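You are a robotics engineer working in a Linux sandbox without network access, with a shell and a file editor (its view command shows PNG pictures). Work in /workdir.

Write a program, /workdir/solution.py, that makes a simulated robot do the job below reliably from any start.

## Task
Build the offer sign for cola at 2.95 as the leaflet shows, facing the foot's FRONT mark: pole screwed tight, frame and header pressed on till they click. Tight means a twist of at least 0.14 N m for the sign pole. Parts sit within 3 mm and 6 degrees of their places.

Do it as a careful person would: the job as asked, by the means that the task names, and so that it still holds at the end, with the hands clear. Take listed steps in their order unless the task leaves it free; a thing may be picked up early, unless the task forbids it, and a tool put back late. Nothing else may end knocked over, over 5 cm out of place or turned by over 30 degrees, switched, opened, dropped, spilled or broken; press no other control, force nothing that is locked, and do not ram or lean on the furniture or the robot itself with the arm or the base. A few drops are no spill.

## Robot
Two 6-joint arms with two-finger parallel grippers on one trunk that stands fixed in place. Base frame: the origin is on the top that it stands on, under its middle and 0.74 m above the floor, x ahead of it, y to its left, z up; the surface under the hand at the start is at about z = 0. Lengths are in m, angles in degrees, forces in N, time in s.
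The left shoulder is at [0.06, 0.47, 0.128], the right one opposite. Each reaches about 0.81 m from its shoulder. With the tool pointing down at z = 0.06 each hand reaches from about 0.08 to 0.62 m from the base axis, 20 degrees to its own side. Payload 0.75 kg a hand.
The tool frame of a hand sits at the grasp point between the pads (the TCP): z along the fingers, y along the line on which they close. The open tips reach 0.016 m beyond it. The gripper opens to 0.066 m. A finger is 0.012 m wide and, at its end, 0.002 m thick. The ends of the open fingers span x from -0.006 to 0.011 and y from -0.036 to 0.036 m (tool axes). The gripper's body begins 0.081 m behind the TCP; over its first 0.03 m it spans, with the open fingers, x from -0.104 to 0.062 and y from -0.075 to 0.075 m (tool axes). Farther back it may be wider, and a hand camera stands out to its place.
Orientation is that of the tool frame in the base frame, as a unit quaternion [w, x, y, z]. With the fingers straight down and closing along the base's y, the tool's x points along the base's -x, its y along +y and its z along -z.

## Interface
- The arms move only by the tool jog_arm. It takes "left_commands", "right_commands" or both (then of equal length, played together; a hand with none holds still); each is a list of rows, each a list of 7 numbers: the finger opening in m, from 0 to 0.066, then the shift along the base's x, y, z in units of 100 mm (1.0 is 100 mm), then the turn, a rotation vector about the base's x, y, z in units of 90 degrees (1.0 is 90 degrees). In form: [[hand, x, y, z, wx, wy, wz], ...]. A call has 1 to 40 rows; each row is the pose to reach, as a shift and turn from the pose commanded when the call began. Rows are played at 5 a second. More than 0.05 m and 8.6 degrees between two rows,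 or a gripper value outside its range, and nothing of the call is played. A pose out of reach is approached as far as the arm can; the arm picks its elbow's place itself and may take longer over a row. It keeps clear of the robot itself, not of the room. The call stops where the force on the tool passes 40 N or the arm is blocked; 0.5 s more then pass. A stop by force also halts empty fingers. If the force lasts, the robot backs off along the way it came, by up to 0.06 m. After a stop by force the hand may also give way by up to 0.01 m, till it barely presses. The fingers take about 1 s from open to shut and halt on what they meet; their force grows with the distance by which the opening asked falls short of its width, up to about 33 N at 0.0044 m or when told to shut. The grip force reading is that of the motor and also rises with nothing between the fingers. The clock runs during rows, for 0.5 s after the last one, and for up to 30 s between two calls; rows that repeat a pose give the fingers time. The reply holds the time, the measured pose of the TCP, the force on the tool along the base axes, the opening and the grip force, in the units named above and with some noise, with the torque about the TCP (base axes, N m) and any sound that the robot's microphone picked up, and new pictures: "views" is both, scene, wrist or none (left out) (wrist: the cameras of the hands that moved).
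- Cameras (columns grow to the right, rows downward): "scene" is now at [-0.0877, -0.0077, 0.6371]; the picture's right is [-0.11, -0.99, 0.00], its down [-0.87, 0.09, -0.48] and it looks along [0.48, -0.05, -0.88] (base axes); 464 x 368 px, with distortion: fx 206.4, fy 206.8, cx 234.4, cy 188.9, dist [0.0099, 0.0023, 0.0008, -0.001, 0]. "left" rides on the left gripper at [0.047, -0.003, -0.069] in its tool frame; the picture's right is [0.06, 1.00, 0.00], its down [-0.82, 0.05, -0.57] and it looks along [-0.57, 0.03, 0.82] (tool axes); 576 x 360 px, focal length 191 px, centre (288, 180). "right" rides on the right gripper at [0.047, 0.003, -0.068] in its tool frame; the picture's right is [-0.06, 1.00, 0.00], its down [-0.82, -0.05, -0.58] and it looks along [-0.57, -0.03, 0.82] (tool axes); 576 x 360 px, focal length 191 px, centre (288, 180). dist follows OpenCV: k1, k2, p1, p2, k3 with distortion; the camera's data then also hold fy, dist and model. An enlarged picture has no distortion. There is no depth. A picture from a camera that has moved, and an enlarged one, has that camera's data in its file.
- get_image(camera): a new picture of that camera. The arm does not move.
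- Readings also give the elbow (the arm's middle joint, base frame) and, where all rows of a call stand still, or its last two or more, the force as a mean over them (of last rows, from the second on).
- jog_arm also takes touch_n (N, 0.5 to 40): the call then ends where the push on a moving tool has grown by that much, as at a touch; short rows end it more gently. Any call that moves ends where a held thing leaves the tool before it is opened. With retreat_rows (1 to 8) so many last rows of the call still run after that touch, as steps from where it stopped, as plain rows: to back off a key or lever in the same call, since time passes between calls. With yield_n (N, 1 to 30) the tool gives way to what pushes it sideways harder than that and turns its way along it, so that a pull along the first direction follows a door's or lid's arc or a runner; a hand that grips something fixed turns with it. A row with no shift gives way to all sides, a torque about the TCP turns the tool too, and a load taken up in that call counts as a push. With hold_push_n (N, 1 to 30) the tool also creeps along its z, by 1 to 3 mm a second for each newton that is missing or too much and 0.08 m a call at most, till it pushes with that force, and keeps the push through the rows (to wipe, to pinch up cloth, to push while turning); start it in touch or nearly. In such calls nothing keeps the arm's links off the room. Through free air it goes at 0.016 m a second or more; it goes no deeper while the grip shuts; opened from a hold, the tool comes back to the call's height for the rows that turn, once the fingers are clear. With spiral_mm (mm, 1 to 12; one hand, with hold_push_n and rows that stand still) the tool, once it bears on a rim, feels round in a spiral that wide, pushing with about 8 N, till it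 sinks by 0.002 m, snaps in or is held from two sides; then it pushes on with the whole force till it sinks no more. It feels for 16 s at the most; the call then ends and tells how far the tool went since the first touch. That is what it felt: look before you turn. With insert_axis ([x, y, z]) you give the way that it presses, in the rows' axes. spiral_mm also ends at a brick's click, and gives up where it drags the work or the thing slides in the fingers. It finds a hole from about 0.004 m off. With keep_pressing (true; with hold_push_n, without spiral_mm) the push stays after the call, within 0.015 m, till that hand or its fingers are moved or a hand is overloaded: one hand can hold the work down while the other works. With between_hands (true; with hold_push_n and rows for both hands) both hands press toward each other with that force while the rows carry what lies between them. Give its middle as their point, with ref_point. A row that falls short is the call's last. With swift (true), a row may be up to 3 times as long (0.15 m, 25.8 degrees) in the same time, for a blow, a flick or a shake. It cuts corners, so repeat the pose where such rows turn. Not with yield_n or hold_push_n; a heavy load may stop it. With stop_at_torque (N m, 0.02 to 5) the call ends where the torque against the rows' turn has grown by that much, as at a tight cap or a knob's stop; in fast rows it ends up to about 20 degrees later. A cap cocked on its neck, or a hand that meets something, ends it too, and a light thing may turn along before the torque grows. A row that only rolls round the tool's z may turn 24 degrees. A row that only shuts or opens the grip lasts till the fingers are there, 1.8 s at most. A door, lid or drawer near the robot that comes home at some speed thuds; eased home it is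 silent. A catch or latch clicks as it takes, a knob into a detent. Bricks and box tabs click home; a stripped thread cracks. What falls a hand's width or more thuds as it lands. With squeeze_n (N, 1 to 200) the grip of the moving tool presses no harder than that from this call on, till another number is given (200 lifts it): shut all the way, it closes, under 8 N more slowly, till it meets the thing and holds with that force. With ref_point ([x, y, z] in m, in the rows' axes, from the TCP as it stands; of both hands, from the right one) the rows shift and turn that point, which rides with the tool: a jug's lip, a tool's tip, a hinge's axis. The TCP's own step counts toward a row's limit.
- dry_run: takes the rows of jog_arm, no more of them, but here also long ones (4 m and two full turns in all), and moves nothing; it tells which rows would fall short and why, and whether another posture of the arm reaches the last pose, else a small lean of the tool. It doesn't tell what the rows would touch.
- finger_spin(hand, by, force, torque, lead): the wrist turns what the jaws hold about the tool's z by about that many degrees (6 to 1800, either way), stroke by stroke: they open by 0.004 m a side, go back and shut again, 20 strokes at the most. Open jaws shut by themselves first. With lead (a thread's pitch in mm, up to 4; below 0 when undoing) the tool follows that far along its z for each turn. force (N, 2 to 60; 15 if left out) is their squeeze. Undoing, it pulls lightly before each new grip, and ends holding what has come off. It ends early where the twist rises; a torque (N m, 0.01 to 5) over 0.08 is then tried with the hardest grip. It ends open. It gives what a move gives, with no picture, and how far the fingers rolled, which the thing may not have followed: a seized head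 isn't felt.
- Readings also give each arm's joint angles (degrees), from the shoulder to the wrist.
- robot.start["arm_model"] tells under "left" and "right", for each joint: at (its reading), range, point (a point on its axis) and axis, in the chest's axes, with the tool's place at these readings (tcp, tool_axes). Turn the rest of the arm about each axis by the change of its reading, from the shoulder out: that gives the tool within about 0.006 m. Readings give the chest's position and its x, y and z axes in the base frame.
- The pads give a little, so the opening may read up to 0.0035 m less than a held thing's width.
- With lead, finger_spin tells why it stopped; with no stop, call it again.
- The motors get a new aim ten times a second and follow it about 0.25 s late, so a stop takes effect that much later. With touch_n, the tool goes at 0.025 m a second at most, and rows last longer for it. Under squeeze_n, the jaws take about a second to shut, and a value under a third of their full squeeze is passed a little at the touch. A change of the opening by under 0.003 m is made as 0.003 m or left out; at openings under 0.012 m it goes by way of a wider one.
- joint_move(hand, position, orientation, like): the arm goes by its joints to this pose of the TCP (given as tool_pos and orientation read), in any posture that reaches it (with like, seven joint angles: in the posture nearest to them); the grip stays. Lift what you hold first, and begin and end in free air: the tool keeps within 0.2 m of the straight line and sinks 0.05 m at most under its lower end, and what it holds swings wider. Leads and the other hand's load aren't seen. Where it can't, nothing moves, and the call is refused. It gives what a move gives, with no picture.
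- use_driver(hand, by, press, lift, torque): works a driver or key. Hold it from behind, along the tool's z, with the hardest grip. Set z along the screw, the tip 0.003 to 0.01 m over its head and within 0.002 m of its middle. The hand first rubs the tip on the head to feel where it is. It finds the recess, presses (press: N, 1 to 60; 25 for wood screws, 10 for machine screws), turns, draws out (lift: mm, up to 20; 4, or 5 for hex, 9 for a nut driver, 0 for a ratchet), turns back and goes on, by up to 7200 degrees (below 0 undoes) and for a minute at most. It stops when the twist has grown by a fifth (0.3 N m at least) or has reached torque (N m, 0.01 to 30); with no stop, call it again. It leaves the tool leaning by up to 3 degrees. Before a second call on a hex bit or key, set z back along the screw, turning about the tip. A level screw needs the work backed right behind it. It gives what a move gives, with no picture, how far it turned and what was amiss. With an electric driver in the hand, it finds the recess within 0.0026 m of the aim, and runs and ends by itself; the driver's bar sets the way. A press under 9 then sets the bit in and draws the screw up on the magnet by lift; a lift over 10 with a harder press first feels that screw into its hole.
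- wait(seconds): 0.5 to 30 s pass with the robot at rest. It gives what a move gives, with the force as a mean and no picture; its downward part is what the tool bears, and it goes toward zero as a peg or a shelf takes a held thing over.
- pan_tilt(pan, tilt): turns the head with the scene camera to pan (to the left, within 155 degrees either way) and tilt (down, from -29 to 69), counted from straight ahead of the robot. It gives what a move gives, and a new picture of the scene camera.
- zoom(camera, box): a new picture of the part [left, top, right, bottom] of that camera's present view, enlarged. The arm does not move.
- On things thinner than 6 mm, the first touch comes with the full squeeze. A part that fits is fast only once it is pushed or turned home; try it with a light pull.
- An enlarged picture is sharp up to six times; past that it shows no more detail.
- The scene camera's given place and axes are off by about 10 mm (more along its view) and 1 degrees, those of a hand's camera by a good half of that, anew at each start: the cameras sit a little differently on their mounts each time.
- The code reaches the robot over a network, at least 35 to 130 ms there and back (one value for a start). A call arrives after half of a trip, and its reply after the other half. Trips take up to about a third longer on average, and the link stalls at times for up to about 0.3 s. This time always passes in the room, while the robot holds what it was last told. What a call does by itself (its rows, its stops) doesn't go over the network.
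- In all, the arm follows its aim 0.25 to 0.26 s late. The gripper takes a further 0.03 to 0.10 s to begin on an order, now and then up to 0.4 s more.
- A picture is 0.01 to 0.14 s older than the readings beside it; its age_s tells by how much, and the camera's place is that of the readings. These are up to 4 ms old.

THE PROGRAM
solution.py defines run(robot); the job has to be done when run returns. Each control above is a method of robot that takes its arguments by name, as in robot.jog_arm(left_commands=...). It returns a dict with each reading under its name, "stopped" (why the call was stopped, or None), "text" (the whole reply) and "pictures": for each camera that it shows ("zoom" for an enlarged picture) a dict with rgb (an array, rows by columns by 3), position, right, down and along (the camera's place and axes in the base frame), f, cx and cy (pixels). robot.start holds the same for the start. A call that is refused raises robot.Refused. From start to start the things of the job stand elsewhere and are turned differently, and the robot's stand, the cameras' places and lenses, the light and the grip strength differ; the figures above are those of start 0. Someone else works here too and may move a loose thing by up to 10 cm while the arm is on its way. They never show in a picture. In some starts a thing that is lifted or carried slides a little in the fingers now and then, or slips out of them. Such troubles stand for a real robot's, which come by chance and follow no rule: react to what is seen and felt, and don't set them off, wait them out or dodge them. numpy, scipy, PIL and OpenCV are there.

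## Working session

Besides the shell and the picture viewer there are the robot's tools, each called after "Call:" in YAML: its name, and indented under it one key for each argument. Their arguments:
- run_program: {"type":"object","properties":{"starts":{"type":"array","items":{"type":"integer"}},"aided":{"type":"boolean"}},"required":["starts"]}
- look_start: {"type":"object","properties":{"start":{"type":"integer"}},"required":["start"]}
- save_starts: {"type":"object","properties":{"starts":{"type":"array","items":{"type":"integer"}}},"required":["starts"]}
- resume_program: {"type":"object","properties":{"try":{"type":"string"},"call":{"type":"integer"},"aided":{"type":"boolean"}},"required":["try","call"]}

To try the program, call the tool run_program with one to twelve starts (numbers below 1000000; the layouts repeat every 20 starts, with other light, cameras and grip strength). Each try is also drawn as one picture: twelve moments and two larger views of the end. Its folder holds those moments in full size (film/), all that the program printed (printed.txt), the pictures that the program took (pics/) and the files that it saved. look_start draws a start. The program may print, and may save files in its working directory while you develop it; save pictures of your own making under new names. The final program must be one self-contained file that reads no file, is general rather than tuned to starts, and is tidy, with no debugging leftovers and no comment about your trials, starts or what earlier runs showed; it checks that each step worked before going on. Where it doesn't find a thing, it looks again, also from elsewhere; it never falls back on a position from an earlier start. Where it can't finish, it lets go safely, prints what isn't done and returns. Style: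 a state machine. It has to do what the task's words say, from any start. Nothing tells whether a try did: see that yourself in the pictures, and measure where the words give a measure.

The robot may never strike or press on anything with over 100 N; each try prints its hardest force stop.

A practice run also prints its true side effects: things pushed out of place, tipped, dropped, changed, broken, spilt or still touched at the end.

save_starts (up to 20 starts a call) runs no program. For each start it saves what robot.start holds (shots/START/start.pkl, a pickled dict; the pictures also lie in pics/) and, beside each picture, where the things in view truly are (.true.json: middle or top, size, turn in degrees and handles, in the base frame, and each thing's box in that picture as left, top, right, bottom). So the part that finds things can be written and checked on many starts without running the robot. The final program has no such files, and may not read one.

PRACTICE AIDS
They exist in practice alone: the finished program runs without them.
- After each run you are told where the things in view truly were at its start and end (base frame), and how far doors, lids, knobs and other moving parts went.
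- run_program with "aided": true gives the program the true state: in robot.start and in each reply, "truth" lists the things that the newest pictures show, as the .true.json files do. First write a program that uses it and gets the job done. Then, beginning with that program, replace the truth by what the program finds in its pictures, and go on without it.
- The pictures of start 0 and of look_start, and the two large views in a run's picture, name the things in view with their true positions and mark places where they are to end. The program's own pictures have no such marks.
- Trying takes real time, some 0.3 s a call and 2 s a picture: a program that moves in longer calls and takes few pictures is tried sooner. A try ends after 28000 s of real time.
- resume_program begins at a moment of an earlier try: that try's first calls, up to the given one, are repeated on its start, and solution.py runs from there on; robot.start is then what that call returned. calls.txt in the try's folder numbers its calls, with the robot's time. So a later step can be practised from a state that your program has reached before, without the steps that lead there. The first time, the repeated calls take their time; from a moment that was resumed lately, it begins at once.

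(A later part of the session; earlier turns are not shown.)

```bash
cd /workdir && cat src/i_survey.py src/h_fallen.py
```

```text
# ---------------------------------------------------------------- finding things on the table

AREA = np.array([(x, y, 0) for x in (0.02, 0.55) for y in (-0.5, 0.47)])
HAND_LOOKOUTS = ((230, 180, 270, 20), (200, 180, 240, 0), (300, 180, 260, 60), (280, 300, 270, 20))
WIDE_PLACES = ((-40, 55), (40, 55))
NARROW_PLACES = ((-52, 0), (0, 0), (52, 0), (-30, -55), (30, -55))
FALLEN = spread(3, 3, 2, 3, 3, 3)
SEATED = spread(1.5, 1, 3, 3, 3, 5)

# How a thing looks from afar: the ways it can rest, the step of the headings to try, its colour
# (as shares of the table's; None where only its contours show), and its area in m^2.
Looks = namedtuple("Looks", "rests step colour area")
LOOKS = {
    "foot": Looks([np.eye(3)], 180, lambda r, g, b: (r < 0.5) & (b < 0.5) & (r < 1.3 * b), 0.016),
    "holder": Looks([np.eye(3)], 45, lambda r, g, b: (r > 1.45 * b) & (g > 1.1 * b) & (g < 2.2 * b), 0.018),
    "frame": Looks([np.eye(3), rx(98.4), rx(-97.8)], 180, lambda r, g, b: (r > 1.8 * g) & (g < 1.5 * b), 0.012),
    "header": Looks([np.eye(3), rx(90), rx(180)], 180, lambda r, g, b: (g > 2 * b) & (r > 2 * b), 0.006),
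    "pole": Looks([np.eye(3), ry(94.6)], 30, None, 0.003),
}


def pale(r, g, b):
    return np.maximum(r, g) < 1.4 * b


def resting(shape, R):
    """The pose in which a shape, so turned, rests on the table round the origin."""
    points = shape.ridges(2 * MM)[0] @ R.T
    middle = (points.min(0) + points.max(0)) / 2
    return pose([-middle[0], -middle[1], -min(points[:, 2].min(), 0) if R[2, 2] > 0.99 else -points[:, 2].min()], R)


def patches(view, looks):
    """The patches of a view with about a thing's colour and size: their middles and headings, the likeliest first."""
    if looks.colour:
        found = looks.colour(*np.moveaxis(view.image / np.median(view.image[view.mask > 0], axis=0), 2, 0))
    else:
        grey, known = view.image.mean(2), view.mask.astype(np.float32)
        ground = cv2.GaussianBlur(grey * known, (0, 0), 3) / (cv2.GaussianBlur(known, (0, 0), 3) + 1e-6)
        busy = cv2.GaussianBlur(np.abs(grey - ground) * known, (0, 0), 1.5) > 0.022 * np.median(grey)
        disc = cv2.getStructuringElement(cv2.MORPH_ELLIPSE, (9, 9))
        closed = cv2.morphologyEx(busy * view.mask, cv2.MORPH_CLOSE, disc[2:-2, 2:-2])
        found = cv2.morphologyEx(closed, cv2.MORPH_OPEN, disc) > 0
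    count, labels = cv2.connectedComponents(cv2.morphologyEx(found * view.mask, cv2.MORPH_CLOSE, np.ones((3, 3))))
    result = []
    for label_ in range(1, count):
        points = view.ground(np.argwhere(labels == label_)[:, ::-1], 0.015)
        middle, sight = points.mean(0), points.mean(0) - view.T[:3, 3]
        share = len(points) * (sight @ view.T[:3, 2]) ** 3 / (view.f ** 2 * abs(sight[2])) / looks.area
        in_reach = min(np.linalg.norm(middle - SHOULDER[hand]) for hand in HANDS) < 0.7 and middle[0] > -0.08
        if 0.2 < share < 3 and in_reach:
            along = np.linalg.eigh(np.cov(points[:, :2].T))[1][:, 1]
            result.append((abs(np.log(share)), middle * [1, 1, 0], np.arctan2(along[1], along[0]) / DEG % 180 - 180))
    return [patch[1:] for patch in sorted(result, key=lambda patch: patch[0])]


def wide_tiles(view, holder):
    """How purple (above 0) or green (below) the two wide places of the holder look."""
    faces = [[(x + dx, y - 2, z) for dx in range(-28, 29, 8) for z in (55, 62, 69)] for x, y in WIDE_PLACES]
    uv = view.project(apply(holder, np.array(faces) * MM))[0].astype(np.float32)
    r, g, b = np.moveaxis(cv2.remap(view.image, uv, None, cv2.INTER_LINEAR, borderMode=cv2.BORDER_REPLICATE) + 1, 2, 0)
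    return np.median(np.where(g > r, r - g, np.maximum(b - g, 0)) / (r + g + b), axis=1)


def evidence(view, name, fit):
    """How well a fitted pose explains the picture. The holder's way round shows in the colours of its wide tiles."""
    return fit.quality + (2 * np.minimum(np.abs(wide_tiles(view, fit.T)), 0.1).sum() if name == "holder" else 0)


# One way that a thing may lie: the pose that a view shows, and the pose on a parent, with its spread, to start from.
Option = namedtuple("Option", "score found view parent T sigma")
score = operator.attrgetter("score")


class Survey:
    """Finds things anew, wherever they lie. Of a part that may have fallen it keeps the last known place."""

    def __init__(self, cell):
        self.cell, self.world, self.fallen, self.slots = cell, cell.world, {}, {}
        self.before, self.changes, self.tried, self.failures = None, None, [], 0

    def clear_sight(self):
        """Parks the arms. Tells whether the scene camera is exposed well enough to be of use."""
        for hand in HANDS:
            self.cell.park(hand)
        return 25 < np.median(self.cell.lens["scene"]["rgb"]) < 235

    def remember(self, name):
        """Keeps a picture of the table from before a part is lifted."""
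        if name not in self.fallen and self.clear_sight():
            self.before = self.cell.picture("scene", AREA, 1), apply(self.world.place(name), SHAPES[name].corners)
            self.failures = 0

    def lookouts(self):
        """Takes up one point of view after the other and gives its camera."""
        if self.clear_sight():
            yield "scene"
            for pan in () if self.before else (25, -25, 0):
                self.cell.turn_head(pan)
                yield "scene"
        for hand, side in zip(HANDS, (1, -1)):
            if not self.world.carried(hand):
                self.cell.grip(hand, 0.066)
                for x, y, z, tilt in HAND_LOOKOUTS:
                    self.cell.travel(hand, at(x, side * y, z, ry(-tilt) @ DOWN))
                    yield hand
                self.cell.park(hand)

    def find(self, name):
        if name in self.fallen:
            return self.find_fallen(name)
        special = {"leaflet": self.find_leaflet, "tiles": self.read_tiles}
        search = special.get(name, lambda camera: self.find_part(camera, name))
        return any(search(camera) for camera in self.lookouts())

    def find_leaflet(self, camera):
        view = self.cell.view(camera, self.cell.picture(camera, np.vstack([AREA, AREA + [0.2, 0, 0.3]]), 0), "leaflet")
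        design = SHAPES["leaflet"].prints[0]
        best = np.array([450, 0, -90])
        for reach, count in (((250, 450, 30), 30000), ((20, 20, 8), 2000), ((6, 6, 3), 2000)):
            tries = best + RANDOM.uniform(-1, 1, (count, 3)) * reach
            scores = np.concatenate([view.likeness(design, [at(x, y, 0, rz(yaw)) for x, y, yaw in part])
                                     for part in np.split(tries, count // 2000)])
            best = tries[scores.argmax()]
        if scores.max() > 0.6:
            T = at(*best[:2], 0, rz(best[2]))
            self.world.put("leaflet", SHAPES["leaflet"], None, T, spread(10, 10, 1, 1, 1, 2))
        return scores.max() > 0.6

    def overview(self, camera, name):
        """A view of the whole work area in which the robot and the other known things are left out."""
        view = self.cell.view(camera, self.cell.picture(camera, AREA, 0), name, alone=True)
        arms = [solid for hand in HANDS if hand != camera for solid in self.cell.arm(hand)]
        for T, boxes in self.cell.solids(without=[name]) + arms:
            for box in boxes + np.array([-4, 4]) * MM:
                corners = apply(T, list(itertools.product(*box)))
                if view.project(corners)[1].min() > 0.05:
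                    view.cover(corners)
        return view

    def find_part(self, camera, name):
        return self.examine(camera, name, patches(self.overview(camera, name), LOOKS[name])[:4])

    def spots(self, name):
        """Where a fallen part may be (middle, reach), the likeliest first."""
        size, seat, last = SHAPES[name].size, SEATS[name], self.fallen[name]
        changed = self.changes.spots() if self.changes else []
        seated = apply(self.world.place(seat.parent) @ seat.T, SHAPES[name].corners.mean(0))
        spots = [(middle, 0.02 + abs(radius - size / 2)) for middle, radius in changed if radius > 0.3 * size]
        spots += [(last * [1, 1, 0], 0.08), (seated, 0.04)]
        spots += [(self.world.place(thing)[:3, 3], 0.11) for thing in ("foot", "holder")]
        return sorted(spots, key=lambda spot: spot[1] + np.linalg.norm((spot[0] - last)[:2]) / 4)

    def find_fallen(self, name):
        """Searches each spot with the scene camera, unless that has just misled, and then with each hand's camera.

        After a search in vain, the next one also allows for a part that is too faint to show as a change.
        """
        cell, self.changes = self.cell, None
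        if self.clear_sight():
            if self.before and self.failures % 2 == 0:
                self.changes = Changes(cell.view("scene", cell.picture("scene", AREA, 1), name), *self.before)
            if len(self.tried) % 2 == 0 and self.rummage("scene", name, self.spots(name)):
                return True
        for middle, reach in self.spots(name):
            left = unit(np.cross(Z, middle - cell.nominal["scene"][:3, 3]))
            for hand, side in list(zip(HANDS, (left, -left)))[::1 if middle[1] > 0 else -1]:
                cell.park(OTHER[hand])
                camera = look_out(cell, hand, middle, [unit(side + Z)], 1000 * SHAPES[name].size + 110)
                if camera == hand and self.rummage(hand, name, [(middle, reach)]):
                    return True
        self.failures += 1
        return False

    def lose(self, name):
        """Forgets where a part is, but for its last known place and those where it was sought in vain."""
        middle = apply(self.world.place(name), SHAPES[name].corners.mean(0))
        self.tried = self.tried + [middle] if name in self.fallen else []
        self.fallen.setdefault(name, middle)
        del self.world.things[name]

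    def confirm(self, camera, name):
        """Takes a closer look at a loose thing, with an open mind as to which way round it is."""
        if name in self.fallen:
            return self.rummage(camera, name, [(apply(self.world.place(name), SHAPES[name].corners.mean(0)), 0.02)])
        bases = [self.world.place(name) @ inv(resting(SHAPES[name], R)) for R in LOOKS[name].rests]
        T = max(bases, key=lambda T: T[2, 2])
        return self.examine(camera, name, [(T[:3, 3] * [1, 1, 0], yaw_of(T))])

    def option(self, camera, name, view, parent, T, sigma, former):
        """Fits a thing to a view from a pose on a parent. Its former way round counts for a little more."""
        world, shape = self.world, SHAPES[name]
        world.put(name, shape, parent, T, sigma)
        fit = locate([view], shape, world.place(name), world.expect(name, camera, self.cell.nominal[camera])[1])
        loose = former is not None and former.parent is None
        as_before = loose and np.linalg.norm(offset(fit.T, former.reference)[3:]) < 30 * DEG
        return Option(evidence(view, name, fit) + 0.08 * as_before, fit.T, view, parent, T, sigma)

    def adopt(self, camera, name, options, least, former):
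        """Takes the best of the options if it is good enough; else the thing stays as it was."""
        best = max(options, key=score, default=None)
        if best is None or best.score < least:
            self.world.things.pop(name, None)
            self.world.things.update({name: former} if former else {})
            return False
        self.world.put(name, SHAPES[name], best.parent, best.T, best.sigma)
        return self.cell.absorb(camera, name, [best.view], 0)

    def examine(self, camera, name, places):
        """Tries each way that a thing can rest on the table at each place (middle, heading)."""
        cell, shape, looks, former = self.cell, SHAPES[name], LOOKS[name], self.world.things.get(name)
        sigma = spread(0.1 * shape.size / MM, 0.1 * shape.size / MM, 0.3, 0.3, 0.3, min(0.4 * looks.step, 12))
        options = []
        for middle, heading in places:
            picture = cell.picture(camera, middle[None] + [0, 0, 0.02], shape.size / 2 + 0.035)
            if picture is None:
                continue
            view = cell.view(camera, picture, name, alone=True)
            for R in looks.rests:
                for yaw in [0] if name in ("pole", "header") and abs(R[2, 2]) > 0.99 else range(0, 360, looks.step):
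                    guess = pose(middle, rz(heading + yaw)) @ resting(shape, R)
                    option = self.option(camera, name, view, None, guess, sigma, former)
                    T = option.found @ inv(resting(shape, R))
                    options.append(option._replace(T=pose([*T[:2, 3], 0], rz(yaw_of(T))) @ resting(shape, R)))
            if max(map(score, options)) > 0.8:
                break
        return self.adopt(camera, name, options, LEAST_QUALITY.get(name, 0.5) + 0.05, former)

    def free_slots(self):
        """The places for tiles, in the holder and in the frame, that are empty."""
        world = self.world
        homes = [(tile, "holder", T, 12) for tile, T in self.slots.items()]
        homes += [(tile, "frame", seat.T, seat.entry) for tile, seat in SEATS.items() if tile in TILES]
        return [Slot(world.place(parent) @ T, SHAPES[tile].corners[:, 0].max(), depth * MM)
                for tile, parent, T, depth in homes if tile not in world.riders(parent)]

    def ways(self, camera, name, picture, middle, reach, former):
        """How a fallen part may lie by one picture: round a spot, as last seen, caught in a slot, or in its place."""
        cell, world, shape = self.cell, self.world, SHAPES[name]
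        world.things.pop(name, None)
        for thing in [thing for thing in LOOKS if thing in world.things and world.things[thing].parent is None]:
            world.doubt(thing, spread(1, 1, 0, 0, 0, 1))
            cell.absorb(camera, thing, [cell.view(camera, picture, thing)], LEAST_QUALITY.get(thing, 0.5))
        ground = Ground(shape, cell.solids())
        colour = name in LOOKS and LOOKS[name].colour or pale
        search = Rummage(cell.view(camera, picture, name), ground, colour, self.changes)

        def option(T, parent=None):
            result = self.option(camera, name, search.view, parent, T, SEATED if parent else FALLEN, former)
            poses = (at(z=2) @ result.found)[None]
            (shown,), (right,) = search.support(poses)
            tried = [np.linalg.norm(ground.middles(poses) - place) < 0.015 for place in self.tried]
            breadth = 1 if former else search.breadth(poses)[0]
            weight = min(1, shown / (0.2 if parent else 0.6)) * min(1, right / 0.7) * breadth
            return result._replace(score=result.score * weight - 0.08 * sum(tried))

        best = max(map(option, search.guesses(middle, reach) + ([former.reference] if former else [])), key=score)
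        homes = [(SEATS[name].T, SEATS[name].parent)]
        if name in TILES:
            slots = [slot for slot in self.free_slots() if np.linalg.norm((slot.T[:3, 3] - middle)[:2]) < reach + 0.05]
            best = max([best, *map(option, [search.flattened(best.found), *search.caught(slots)])], key=score)
            homes.append((self.slots[name], "holder"))
        return [best, *map(option, ground.flipped(best.found)), *itertools.starmap(option, homes)]

    def rummage(self, camera, name, spots):
        """Looks for a fallen part round each spot (middle, reach)."""
        former, least, options = self.world.things.get(name), LEAST_QUALITY.get(name, 0.5), []
        for middle, reach in spots:
            picture = self.cell.picture(camera, middle[None], reach + 0.6 * SHAPES[name].size)
            if picture is not None and max(map(score, options), default=0) < least + 0.3:
                options += self.ways(camera, name, picture, middle, reach, former)
        return self.adopt(camera, name, options, least + (0 if former else 0.1), former)

    def read_tiles(self, camera):
        """Tells which tile stands in which place of the holder."""
        cell, world = self.cell, self.world
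        if not self.confirm(camera, "holder"):
            return False
        holder = world.place("holder")
        picture = cell.picture(camera, apply(holder, SHAPES["holder"].corners * [1, 1, 3.5]), 0.01)
        view, shifts = cell.view(camera, picture, "holder"), list(itertools.product(range(-4, 5), range(-8, 9)))
        tries = [[holder @ at(x + dx, y, 10 + dz) for dx, dz in shifts] for x, y in NARROW_PLACES]
        scores = np.array([[view.likeness(SHAPES[name].prints[0], poses).max() for poses in tries] for name in NUMBERS])
        order = max(itertools.permutations(range(5)), key=lambda order: scores[range(5), order].sum())
        purple = wide_tiles(view, holder)
        if scores[range(5), order].min() < 0.6 or np.ptp(purple) < 0.05:
            return False
        places = [WIDE_PLACES[purple.argmax()], WIDE_PLACES[purple.argmin()], *(NARROW_PLACES[i] for i in order)]
        for name, (x, y) in zip(TILES, places):
            self.slots[name] = at(x, y, 10)
            world.put(name, SHAPES[name], "holder", self.slots[name], spread(0.5, 0.3, 0.3, 1, 0.5, 0.5))
        return True


# ---------------------------------------------------------------- how a fallen part can lie

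FACES_DOWN = np.array([rx(0), rx(90), rx(180), rx(-90), ry(90), ry(-90)])

# A place for a tile: the pose of one that sits in it, half its width, and its depth.
Slot = namedtuple("Slot", "T half depth")


class Changes:
    """Where a view differs from a picture that was taken before a part was lifted from between these corners."""

    def __init__(self, view, before, corners):
        earlier = View(before, view.T).image
        exposure = np.median((view.image + 1) / (earlier + 1), axis=(0, 1))
        size = np.linalg.norm(cv2.GaussianBlur(view.image - exposure * earlier, (0, 0), 1), axis=2)
        self.view, self.map = view.explain(), cv2.dilate(np.uint8(size > 3 * np.median(size) + 3), np.ones((3, 3)))
        cv2.fillConvexPoly(self.map, cv2.convexHull(view.project(corners)[0].astype(np.int32)), 1)

    def spots(self):
        """The middle and the radius of each patch of the table that has changed."""
        count, labels = cv2.connectedComponents(cv2.morphologyEx(self.map, cv2.MORPH_OPEN, np.ones((6, 6))))
        found = [self.view.ground(np.argwhere(labels == i)[:, ::-1], 0.015) for i in range(1, count)]
        spots = [((points.min(0) + points.max(0)) / 2, np.ptp(points, axis=0).max() / 2) for points in found]
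        return [(middle, radius) for middle, radius in spots if -0.35 < middle[0] < 0.65 and abs(middle[1]) < 0.55]

    def allow(self, points):
        """At which of these points something new may be: where it has changed, or out of sight."""
        uv, depth = self.view.project(points)
        return (self.map[self.view.pixels(uv)] > 0) | ~self.view.shows(uv, depth)


class Ground:
    """How a shape comes to rest on the table and on what stands there, by a map of their heights."""

    def __init__(self, shape, solids):
        self.shape, self.points = shape, skin(shape.hull, max(shape.size / 15, 0.007))
        self.centre, self.thin = self.points.mean(0), np.ptp(self.points[:, 1]) < 5 * MM
        self.heights = np.zeros((1000, 1000), np.float32)
        for corners in (apply(T, list(itertools.product(*box))) for T, boxes in solids for box in boxes):
            if corners[:, 2].min() < 0.04:
                outline = cv2.convexHull(self.cells(corners[:, :2]))
                layer = cv2.fillConvexPoly(0 * self.heights, outline, corners[:, 2].max())
                core = cv2.erode(layer, np.ones((5, 5)))
                self.heights = np.maximum(self.heights, core if core.any() else layer)

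    @staticmethod
    def cells(xy):
        return np.clip(500 * xy + 500.5, 0, 999).astype(np.int32)

    def drop(self, xy, R):
        """How high the shape's centre stays when it is let down at these places, so turned."""
        turned = (np.float32(R).reshape(-1, 3) @ np.float32(self.points - self.centre).T).reshape(len(R), 3, -1)
        cells = self.cells(turned[:, :2] + np.float32(xy)[..., None])
        return (self.heights.take(1000 * cells[:, 1] + cells[:, 0]) - turned[:, 2]).max(1)

    def settle(self, xy, R, angles):
        """The poses that the shape reaches from there by tipping, in steps of these angles, while its centre sinks."""
        z = self.drop(xy, R)
        for angle, axis, side in itertools.product(angles, range(3), (1, -1)):
            tipped = R @ turn(axis, side * angle * DEG)
            height = self.drop(xy, tipped)
            sinks = height < z - 0.01 * MM * angle
            R, z = np.where(sinks[:, None, None], tipped, R), np.where(sinks, height, z)
        return self.poses(np.c_[xy, z], R)

    def poses(self, middles, R):
        poses = np.tile(np.eye(4), (len(R), 1, 1))
        poses[:, :3, :3], poses[:, :3, 3] = R, middles - R @ self.centre
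        return poses

    def middles(self, poses):
        return apply(poses, [self.centre])[:, 0]

    def flipped(self, T):
        """The resting poses that take up about the same room as this one."""
        poses = T @ np.array(self.shape.flips())
        return poses if self.thin else self.settle(self.middles(poses)[:, :2], poses[:, :3, :3], (12, 6, 3, 1.5, 0.7))

    def scatter(self, middle, reach, count):
        """Resting poses round a place: half of them tumbled, half set on a face. A round shape keeps its y level."""
        heading, slope, roll, *xy = RANDOM.uniform(-1, 1, (5, count))
        xy, R = middle[:2] + reach * np.transpose(xy), turn(2, np.pi * heading)
        tumbled = turn(1, np.arccos(slope)) @ turn(2, np.pi * roll * (len(self.shape.lo) > 0))
        return np.vstack([self.settle(xy, R @ tumbled, (24, 24, 24, 12, 6, 3, 1.5)),
                          self.settle(xy, R @ RANDOM.choice(FACES_DOWN, count), (3,))])

    def vary(self, poses, shift):
        """Resting poses about this far from the given ones."""
        steps = RANDOM.normal(0, shift, (len(poses), 5))
        R = rot(steps[:, 2:] * [0.5, 0.5, 1.5] / self.shape.size) @ poses[:, :3, :3]
        return self.settle(self.middles(poses)[:, :2] + 0.7 * steps[:, :2], R, (6, 6, 6, 3, 1.5, 0.7))

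    def askew(self, slot, count):
        """Poses of a tile that is caught in a slot by an edge or a corner. The deeper it is, the less it leans."""
        half, (along, yaw, lean, tilt, height) = self.points[:, 0].max(), RANDOM.uniform(-1, 1, (5, count))
        height, play = np.abs(height), max(slot.half - half, 0) + 5 * MM
        tilted = turn(1, 0.7 * tilt)
        R = turn(2, 0.25 * yaw * height) @ turn(0, lean * height) @ tilted
        lowest = np.c_[half * np.sign(tilt), 0 * tilt, 0 * tilt]
        corner = np.c_[play * along + lowest[:, 0] * tilted[:, 0, 0], 0 * along, slot.depth * height]
        return slot.T @ self.poses(corner + np.einsum("nij,nj->ni", R, self.centre - lowest), R)

    def jiggle(self, poses, shift):
        """Poses about this far from the given ones, whether they rest or not."""
        steps = RANDOM.normal(0, shift, (len(poses), 6))
        R = rot(steps[:, 3:] / self.shape.size) @ poses[:, :3, :3]
        return self.poses(self.middles(poses) + 0.3 * steps[:, :3], R)


class Rummage:
    """The search of one view for a fallen part, by its outline, its colour and what has changed on the table."""

    def __init__(self, view, ground, colour, changes):
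        self.view, self.ground, self.shape, self.changes = view.explain(), ground, ground.shape, changes
        self.coloured = colour(*np.moveaxis(view.image + 1, 2, 0))
        samples = ground.points[np.linspace(0, len(ground.points) - 1, 48).astype(int)]
        self.inside = ground.centre + 0.8 * (samples - ground.centre)

    def support(self, poses):
        """For each pose, the share of the part that shows, and how much of that has its colour and is new."""
        points = apply(poses, self.inside)
        uv, depth = self.view.project(points)
        shown = self.view.shows(uv, depth)
        right = self.coloured[self.view.pixels(uv)] & (self.changes.allow(points) if self.changes else True)
        return shown.mean(1), (shown & right).sum(1) / (shown.sum(1) + 1)

    def breadth(self, poses):
        """Less than 1 where a tile is seen nearly edge on, for then any line would pass for it."""
        facing = np.abs((unit(self.ground.middles(poses) - self.view.T[:3, 3]) * poses[:, :3, 1]).sum(1))
        return np.minimum(facing / 0.25 + (not self.ground.thin), 1)

    def flattened(self, T):
        """The pose of a tile that lies on the bare table where this one shows."""
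        tip = Rotation.align_vectors([Z], [np.copysign(1, T[2, 1]) * T[:3, 1]])[0].as_matrix()
        middle = self.view.ground(self.view.project(self.ground.middles(T[None]))[0], 2 * MM)[0]
        return pose(middle, tip @ T[:3, :3]) @ pose(-self.ground.centre)

    def agreement(self, poses, blur):
        """How well the picture shows the part at each of many poses, within a blur in metres."""
        view, depth = self.view, np.median(self.view.project(poses[:, :3, 3])[1])
        maps = view.edge_maps(self.shape.tint, int(np.clip(0.6 * blur * view.f / depth, 1, 15)))
        eyes = np.einsum("nij,ni->nj", poses[:, :3, :3], view.T[:3, 3] - poses[:, :3, 3])
        aspects, scores = np.round(3 * unit(eyes - self.ground.centre)) @ [1, 7, 49], np.zeros(len(poses))
        for alike in (aspects == aspect for aspect in np.unique(aspects)):
            *edges, kind = self.shape.edges(eyes[alike].mean(0), self.shape.size / 20)
            uv, depth, normal, length = view.trace(poses[alike], *(a[kind == OUTLINE] for a in edges))
            shown = length * view.shows(uv, depth)
            matched = maps[(sector(normal), *view.pixels(uv))] * shown
            scores[alike] = matched.sum(1) / ((0.6 * shown + 0.4 * length).sum(1) + 10)
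        return scores * self.support(poses)[1] * self.breadth(poses)

    def guesses(self, middle, reach):
        """The likeliest resting poses near a place."""
        count = int(np.clip(3e6 * reach ** 2, 6000, 30000))
        return self.breed(self.ground.scatter(middle, reach, count), self.ground.vary, 6)

    def caught(self, slots):
        """The likeliest poses of a tile that is caught in one of these slots."""
        poses = [self.ground.askew(slot, 6000) for slot in slots]
        return self.breed(np.vstack(poses), self.ground.jiggle, 2) if slots else []

    def breed(self, poses, vary, keep):
        """Selects and varies poses, ever more finely, and gives the distinct ones that agree best with the picture."""
        for blur, parents in ((6 * MM, 300), (3 * MM, 100), (2 * MM, 30)):
            poses = poses[np.argsort(-self.agreement(poses, blur))[:parents]]
            poses = np.vstack([poses, vary(poses[np.arange(3000) % parents], blur)])
        poses, found = poses[np.argsort(-self.agreement(poses, 1.5 * MM))], []
        while len(poses) and len(found) < keep:
            found.append(poses[0])
            poses = poses[np.linalg.norm(self.ground.middles(poses) - self.ground.middles(poses[:1]), axis=1) > 4 * MM]
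        return found
```

```bash
cd /workdir && ls -d runs/062*/ && for d in runs/062*/; do ls $d | head -20; done; sed -n 295,339p src/g_cell.py
```

```text
runs/062_start223/
runs/062_start227/
runs/062_start229/
calls.txt
chg_250.pkl
chg_250.png
chg_280.pkl
chg_280.png
chg_306.pkl
chg_306.png
chg_339.pkl
chg_339.png
chg_370.pkl
chg_370.png
chg_523.pkl
chg_523.png
chg_642.pkl
chg_642.png
chg_793.pkl
chg_793.png
chg_804.pkl
chg_804.png
chg_824.pkl
calls.txt
chg_061.pkl
chg_061.png
chg_1023.pkl
chg_1023.png
chg_1051.pkl
chg_1051.png
chg_1077.pkl
chg_1077.png
chg_1102.pkl
chg_1102.png
chg_1319.pkl
chg_1319.png
chg_1344.pkl
chg_1344.png
chg_1369.pkl
chg_1369.png
chg_1392.pkl
chg_1392.png
chg_344.pkl
calls.txt
chg_1004.pkl
chg_1004.png
chg_1026.pkl
chg_1026.png
chg_1050.pkl
chg_1050.png
chg_1076.pkl
chg_1076.png
chg_1109.pkl
chg_1109.png
chg_1139.pkl
chg_1139.png
chg_1191.pkl
chg_1191.png
chg_1292.pkl
chg_1292.png
chg_1328.pkl
chg_1328.png
chg_1353.pkl
            return [(thing.reference, LEAN, 0.6)]
        if name not in SHAPES or thing.parent not in HANDS or (name in TILES and edge_on(self.world.place(name), eye)):
            return []
        twists = () if edge_on(self.world.place(name), eye) else (-20, 20, -40, 40, -60, 60)
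        swung = [PAD @ at(R=ry(twist)) @ inv(PAD) @ thing.reference for twist in twists]
        return [(thing.reference, SLIP, 0.45)] + [(T, SLIP, 0.7) for T in swung]

    def absorb(self, camera, name, views, least):
        """Fits a thing to views of it and, if it is there, learns from them."""
        world, thing, eye = self.world, self.world.things[name], views[0].T[:3, 3]

        def attempt(reference, slack):
            thing.reference = reference
            J, covariance = world.expect(name, camera, self.nominal[camera])
            covariance += J[:, thing.index] * slack ** 2 @ J[:, thing.index].T
            return locate(views, thing.shape, world.place(name), covariance), J, covariance, reference, slack

        best = attempt(thing.reference, 0)
        for reference, slack, proof in self.shifts(name, eye):
            if best[0].quality < 0.8:
                other = attempt(reference, slack)
                best = other if other[0].quality > max(best[0].quality + 0.1, least, proof) else best
        fit, J, covariance, thing.reference, slack = best
        if fit.quality >= least:
            world.doubt(name, slack)
            world.learn(name, J, covariance, fit, blur(name, thing.shape, fit.T, eye))
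        return fit.quality >= least

    def reads(self, camera, name):
        """Sets right, by its print, which way round a tile is. Tells whether the print showed."""
        thing, T = self.world.things[name], self.world.place(name)
        picture = self.picture(camera, apply(T, thing.shape.corners), 0.01)
        if picture is None:
            return False
        view, flips = self.view(camera, picture, name), thing.shape.flips()
        shifts = [at(x, 0, z) for x, z in itertools.product((0, -1, 1, -2, 2), repeat=2)]
        credits = [view.credit(thing.shape, T @ flip @ shifts).max() for flip in flips]
        thing.reference = thing.reference @ flips[np.argmax(credits)]
        return max(credits) > 0.1

    def find_fingers(self, hand, opening):
        """Learns where the hand's camera sits from its view of both fingertips. Tells whether they showed."""
        name, width = hand + " fingers", self.grip(hand, opening)
        self.world.put(name, fingers(width), hand, np.eye(4), spread(0.3, 0.2, 0.3, 0.3, 0.3, 0.2))
        return bool(self.sight(hand, [name]))
```

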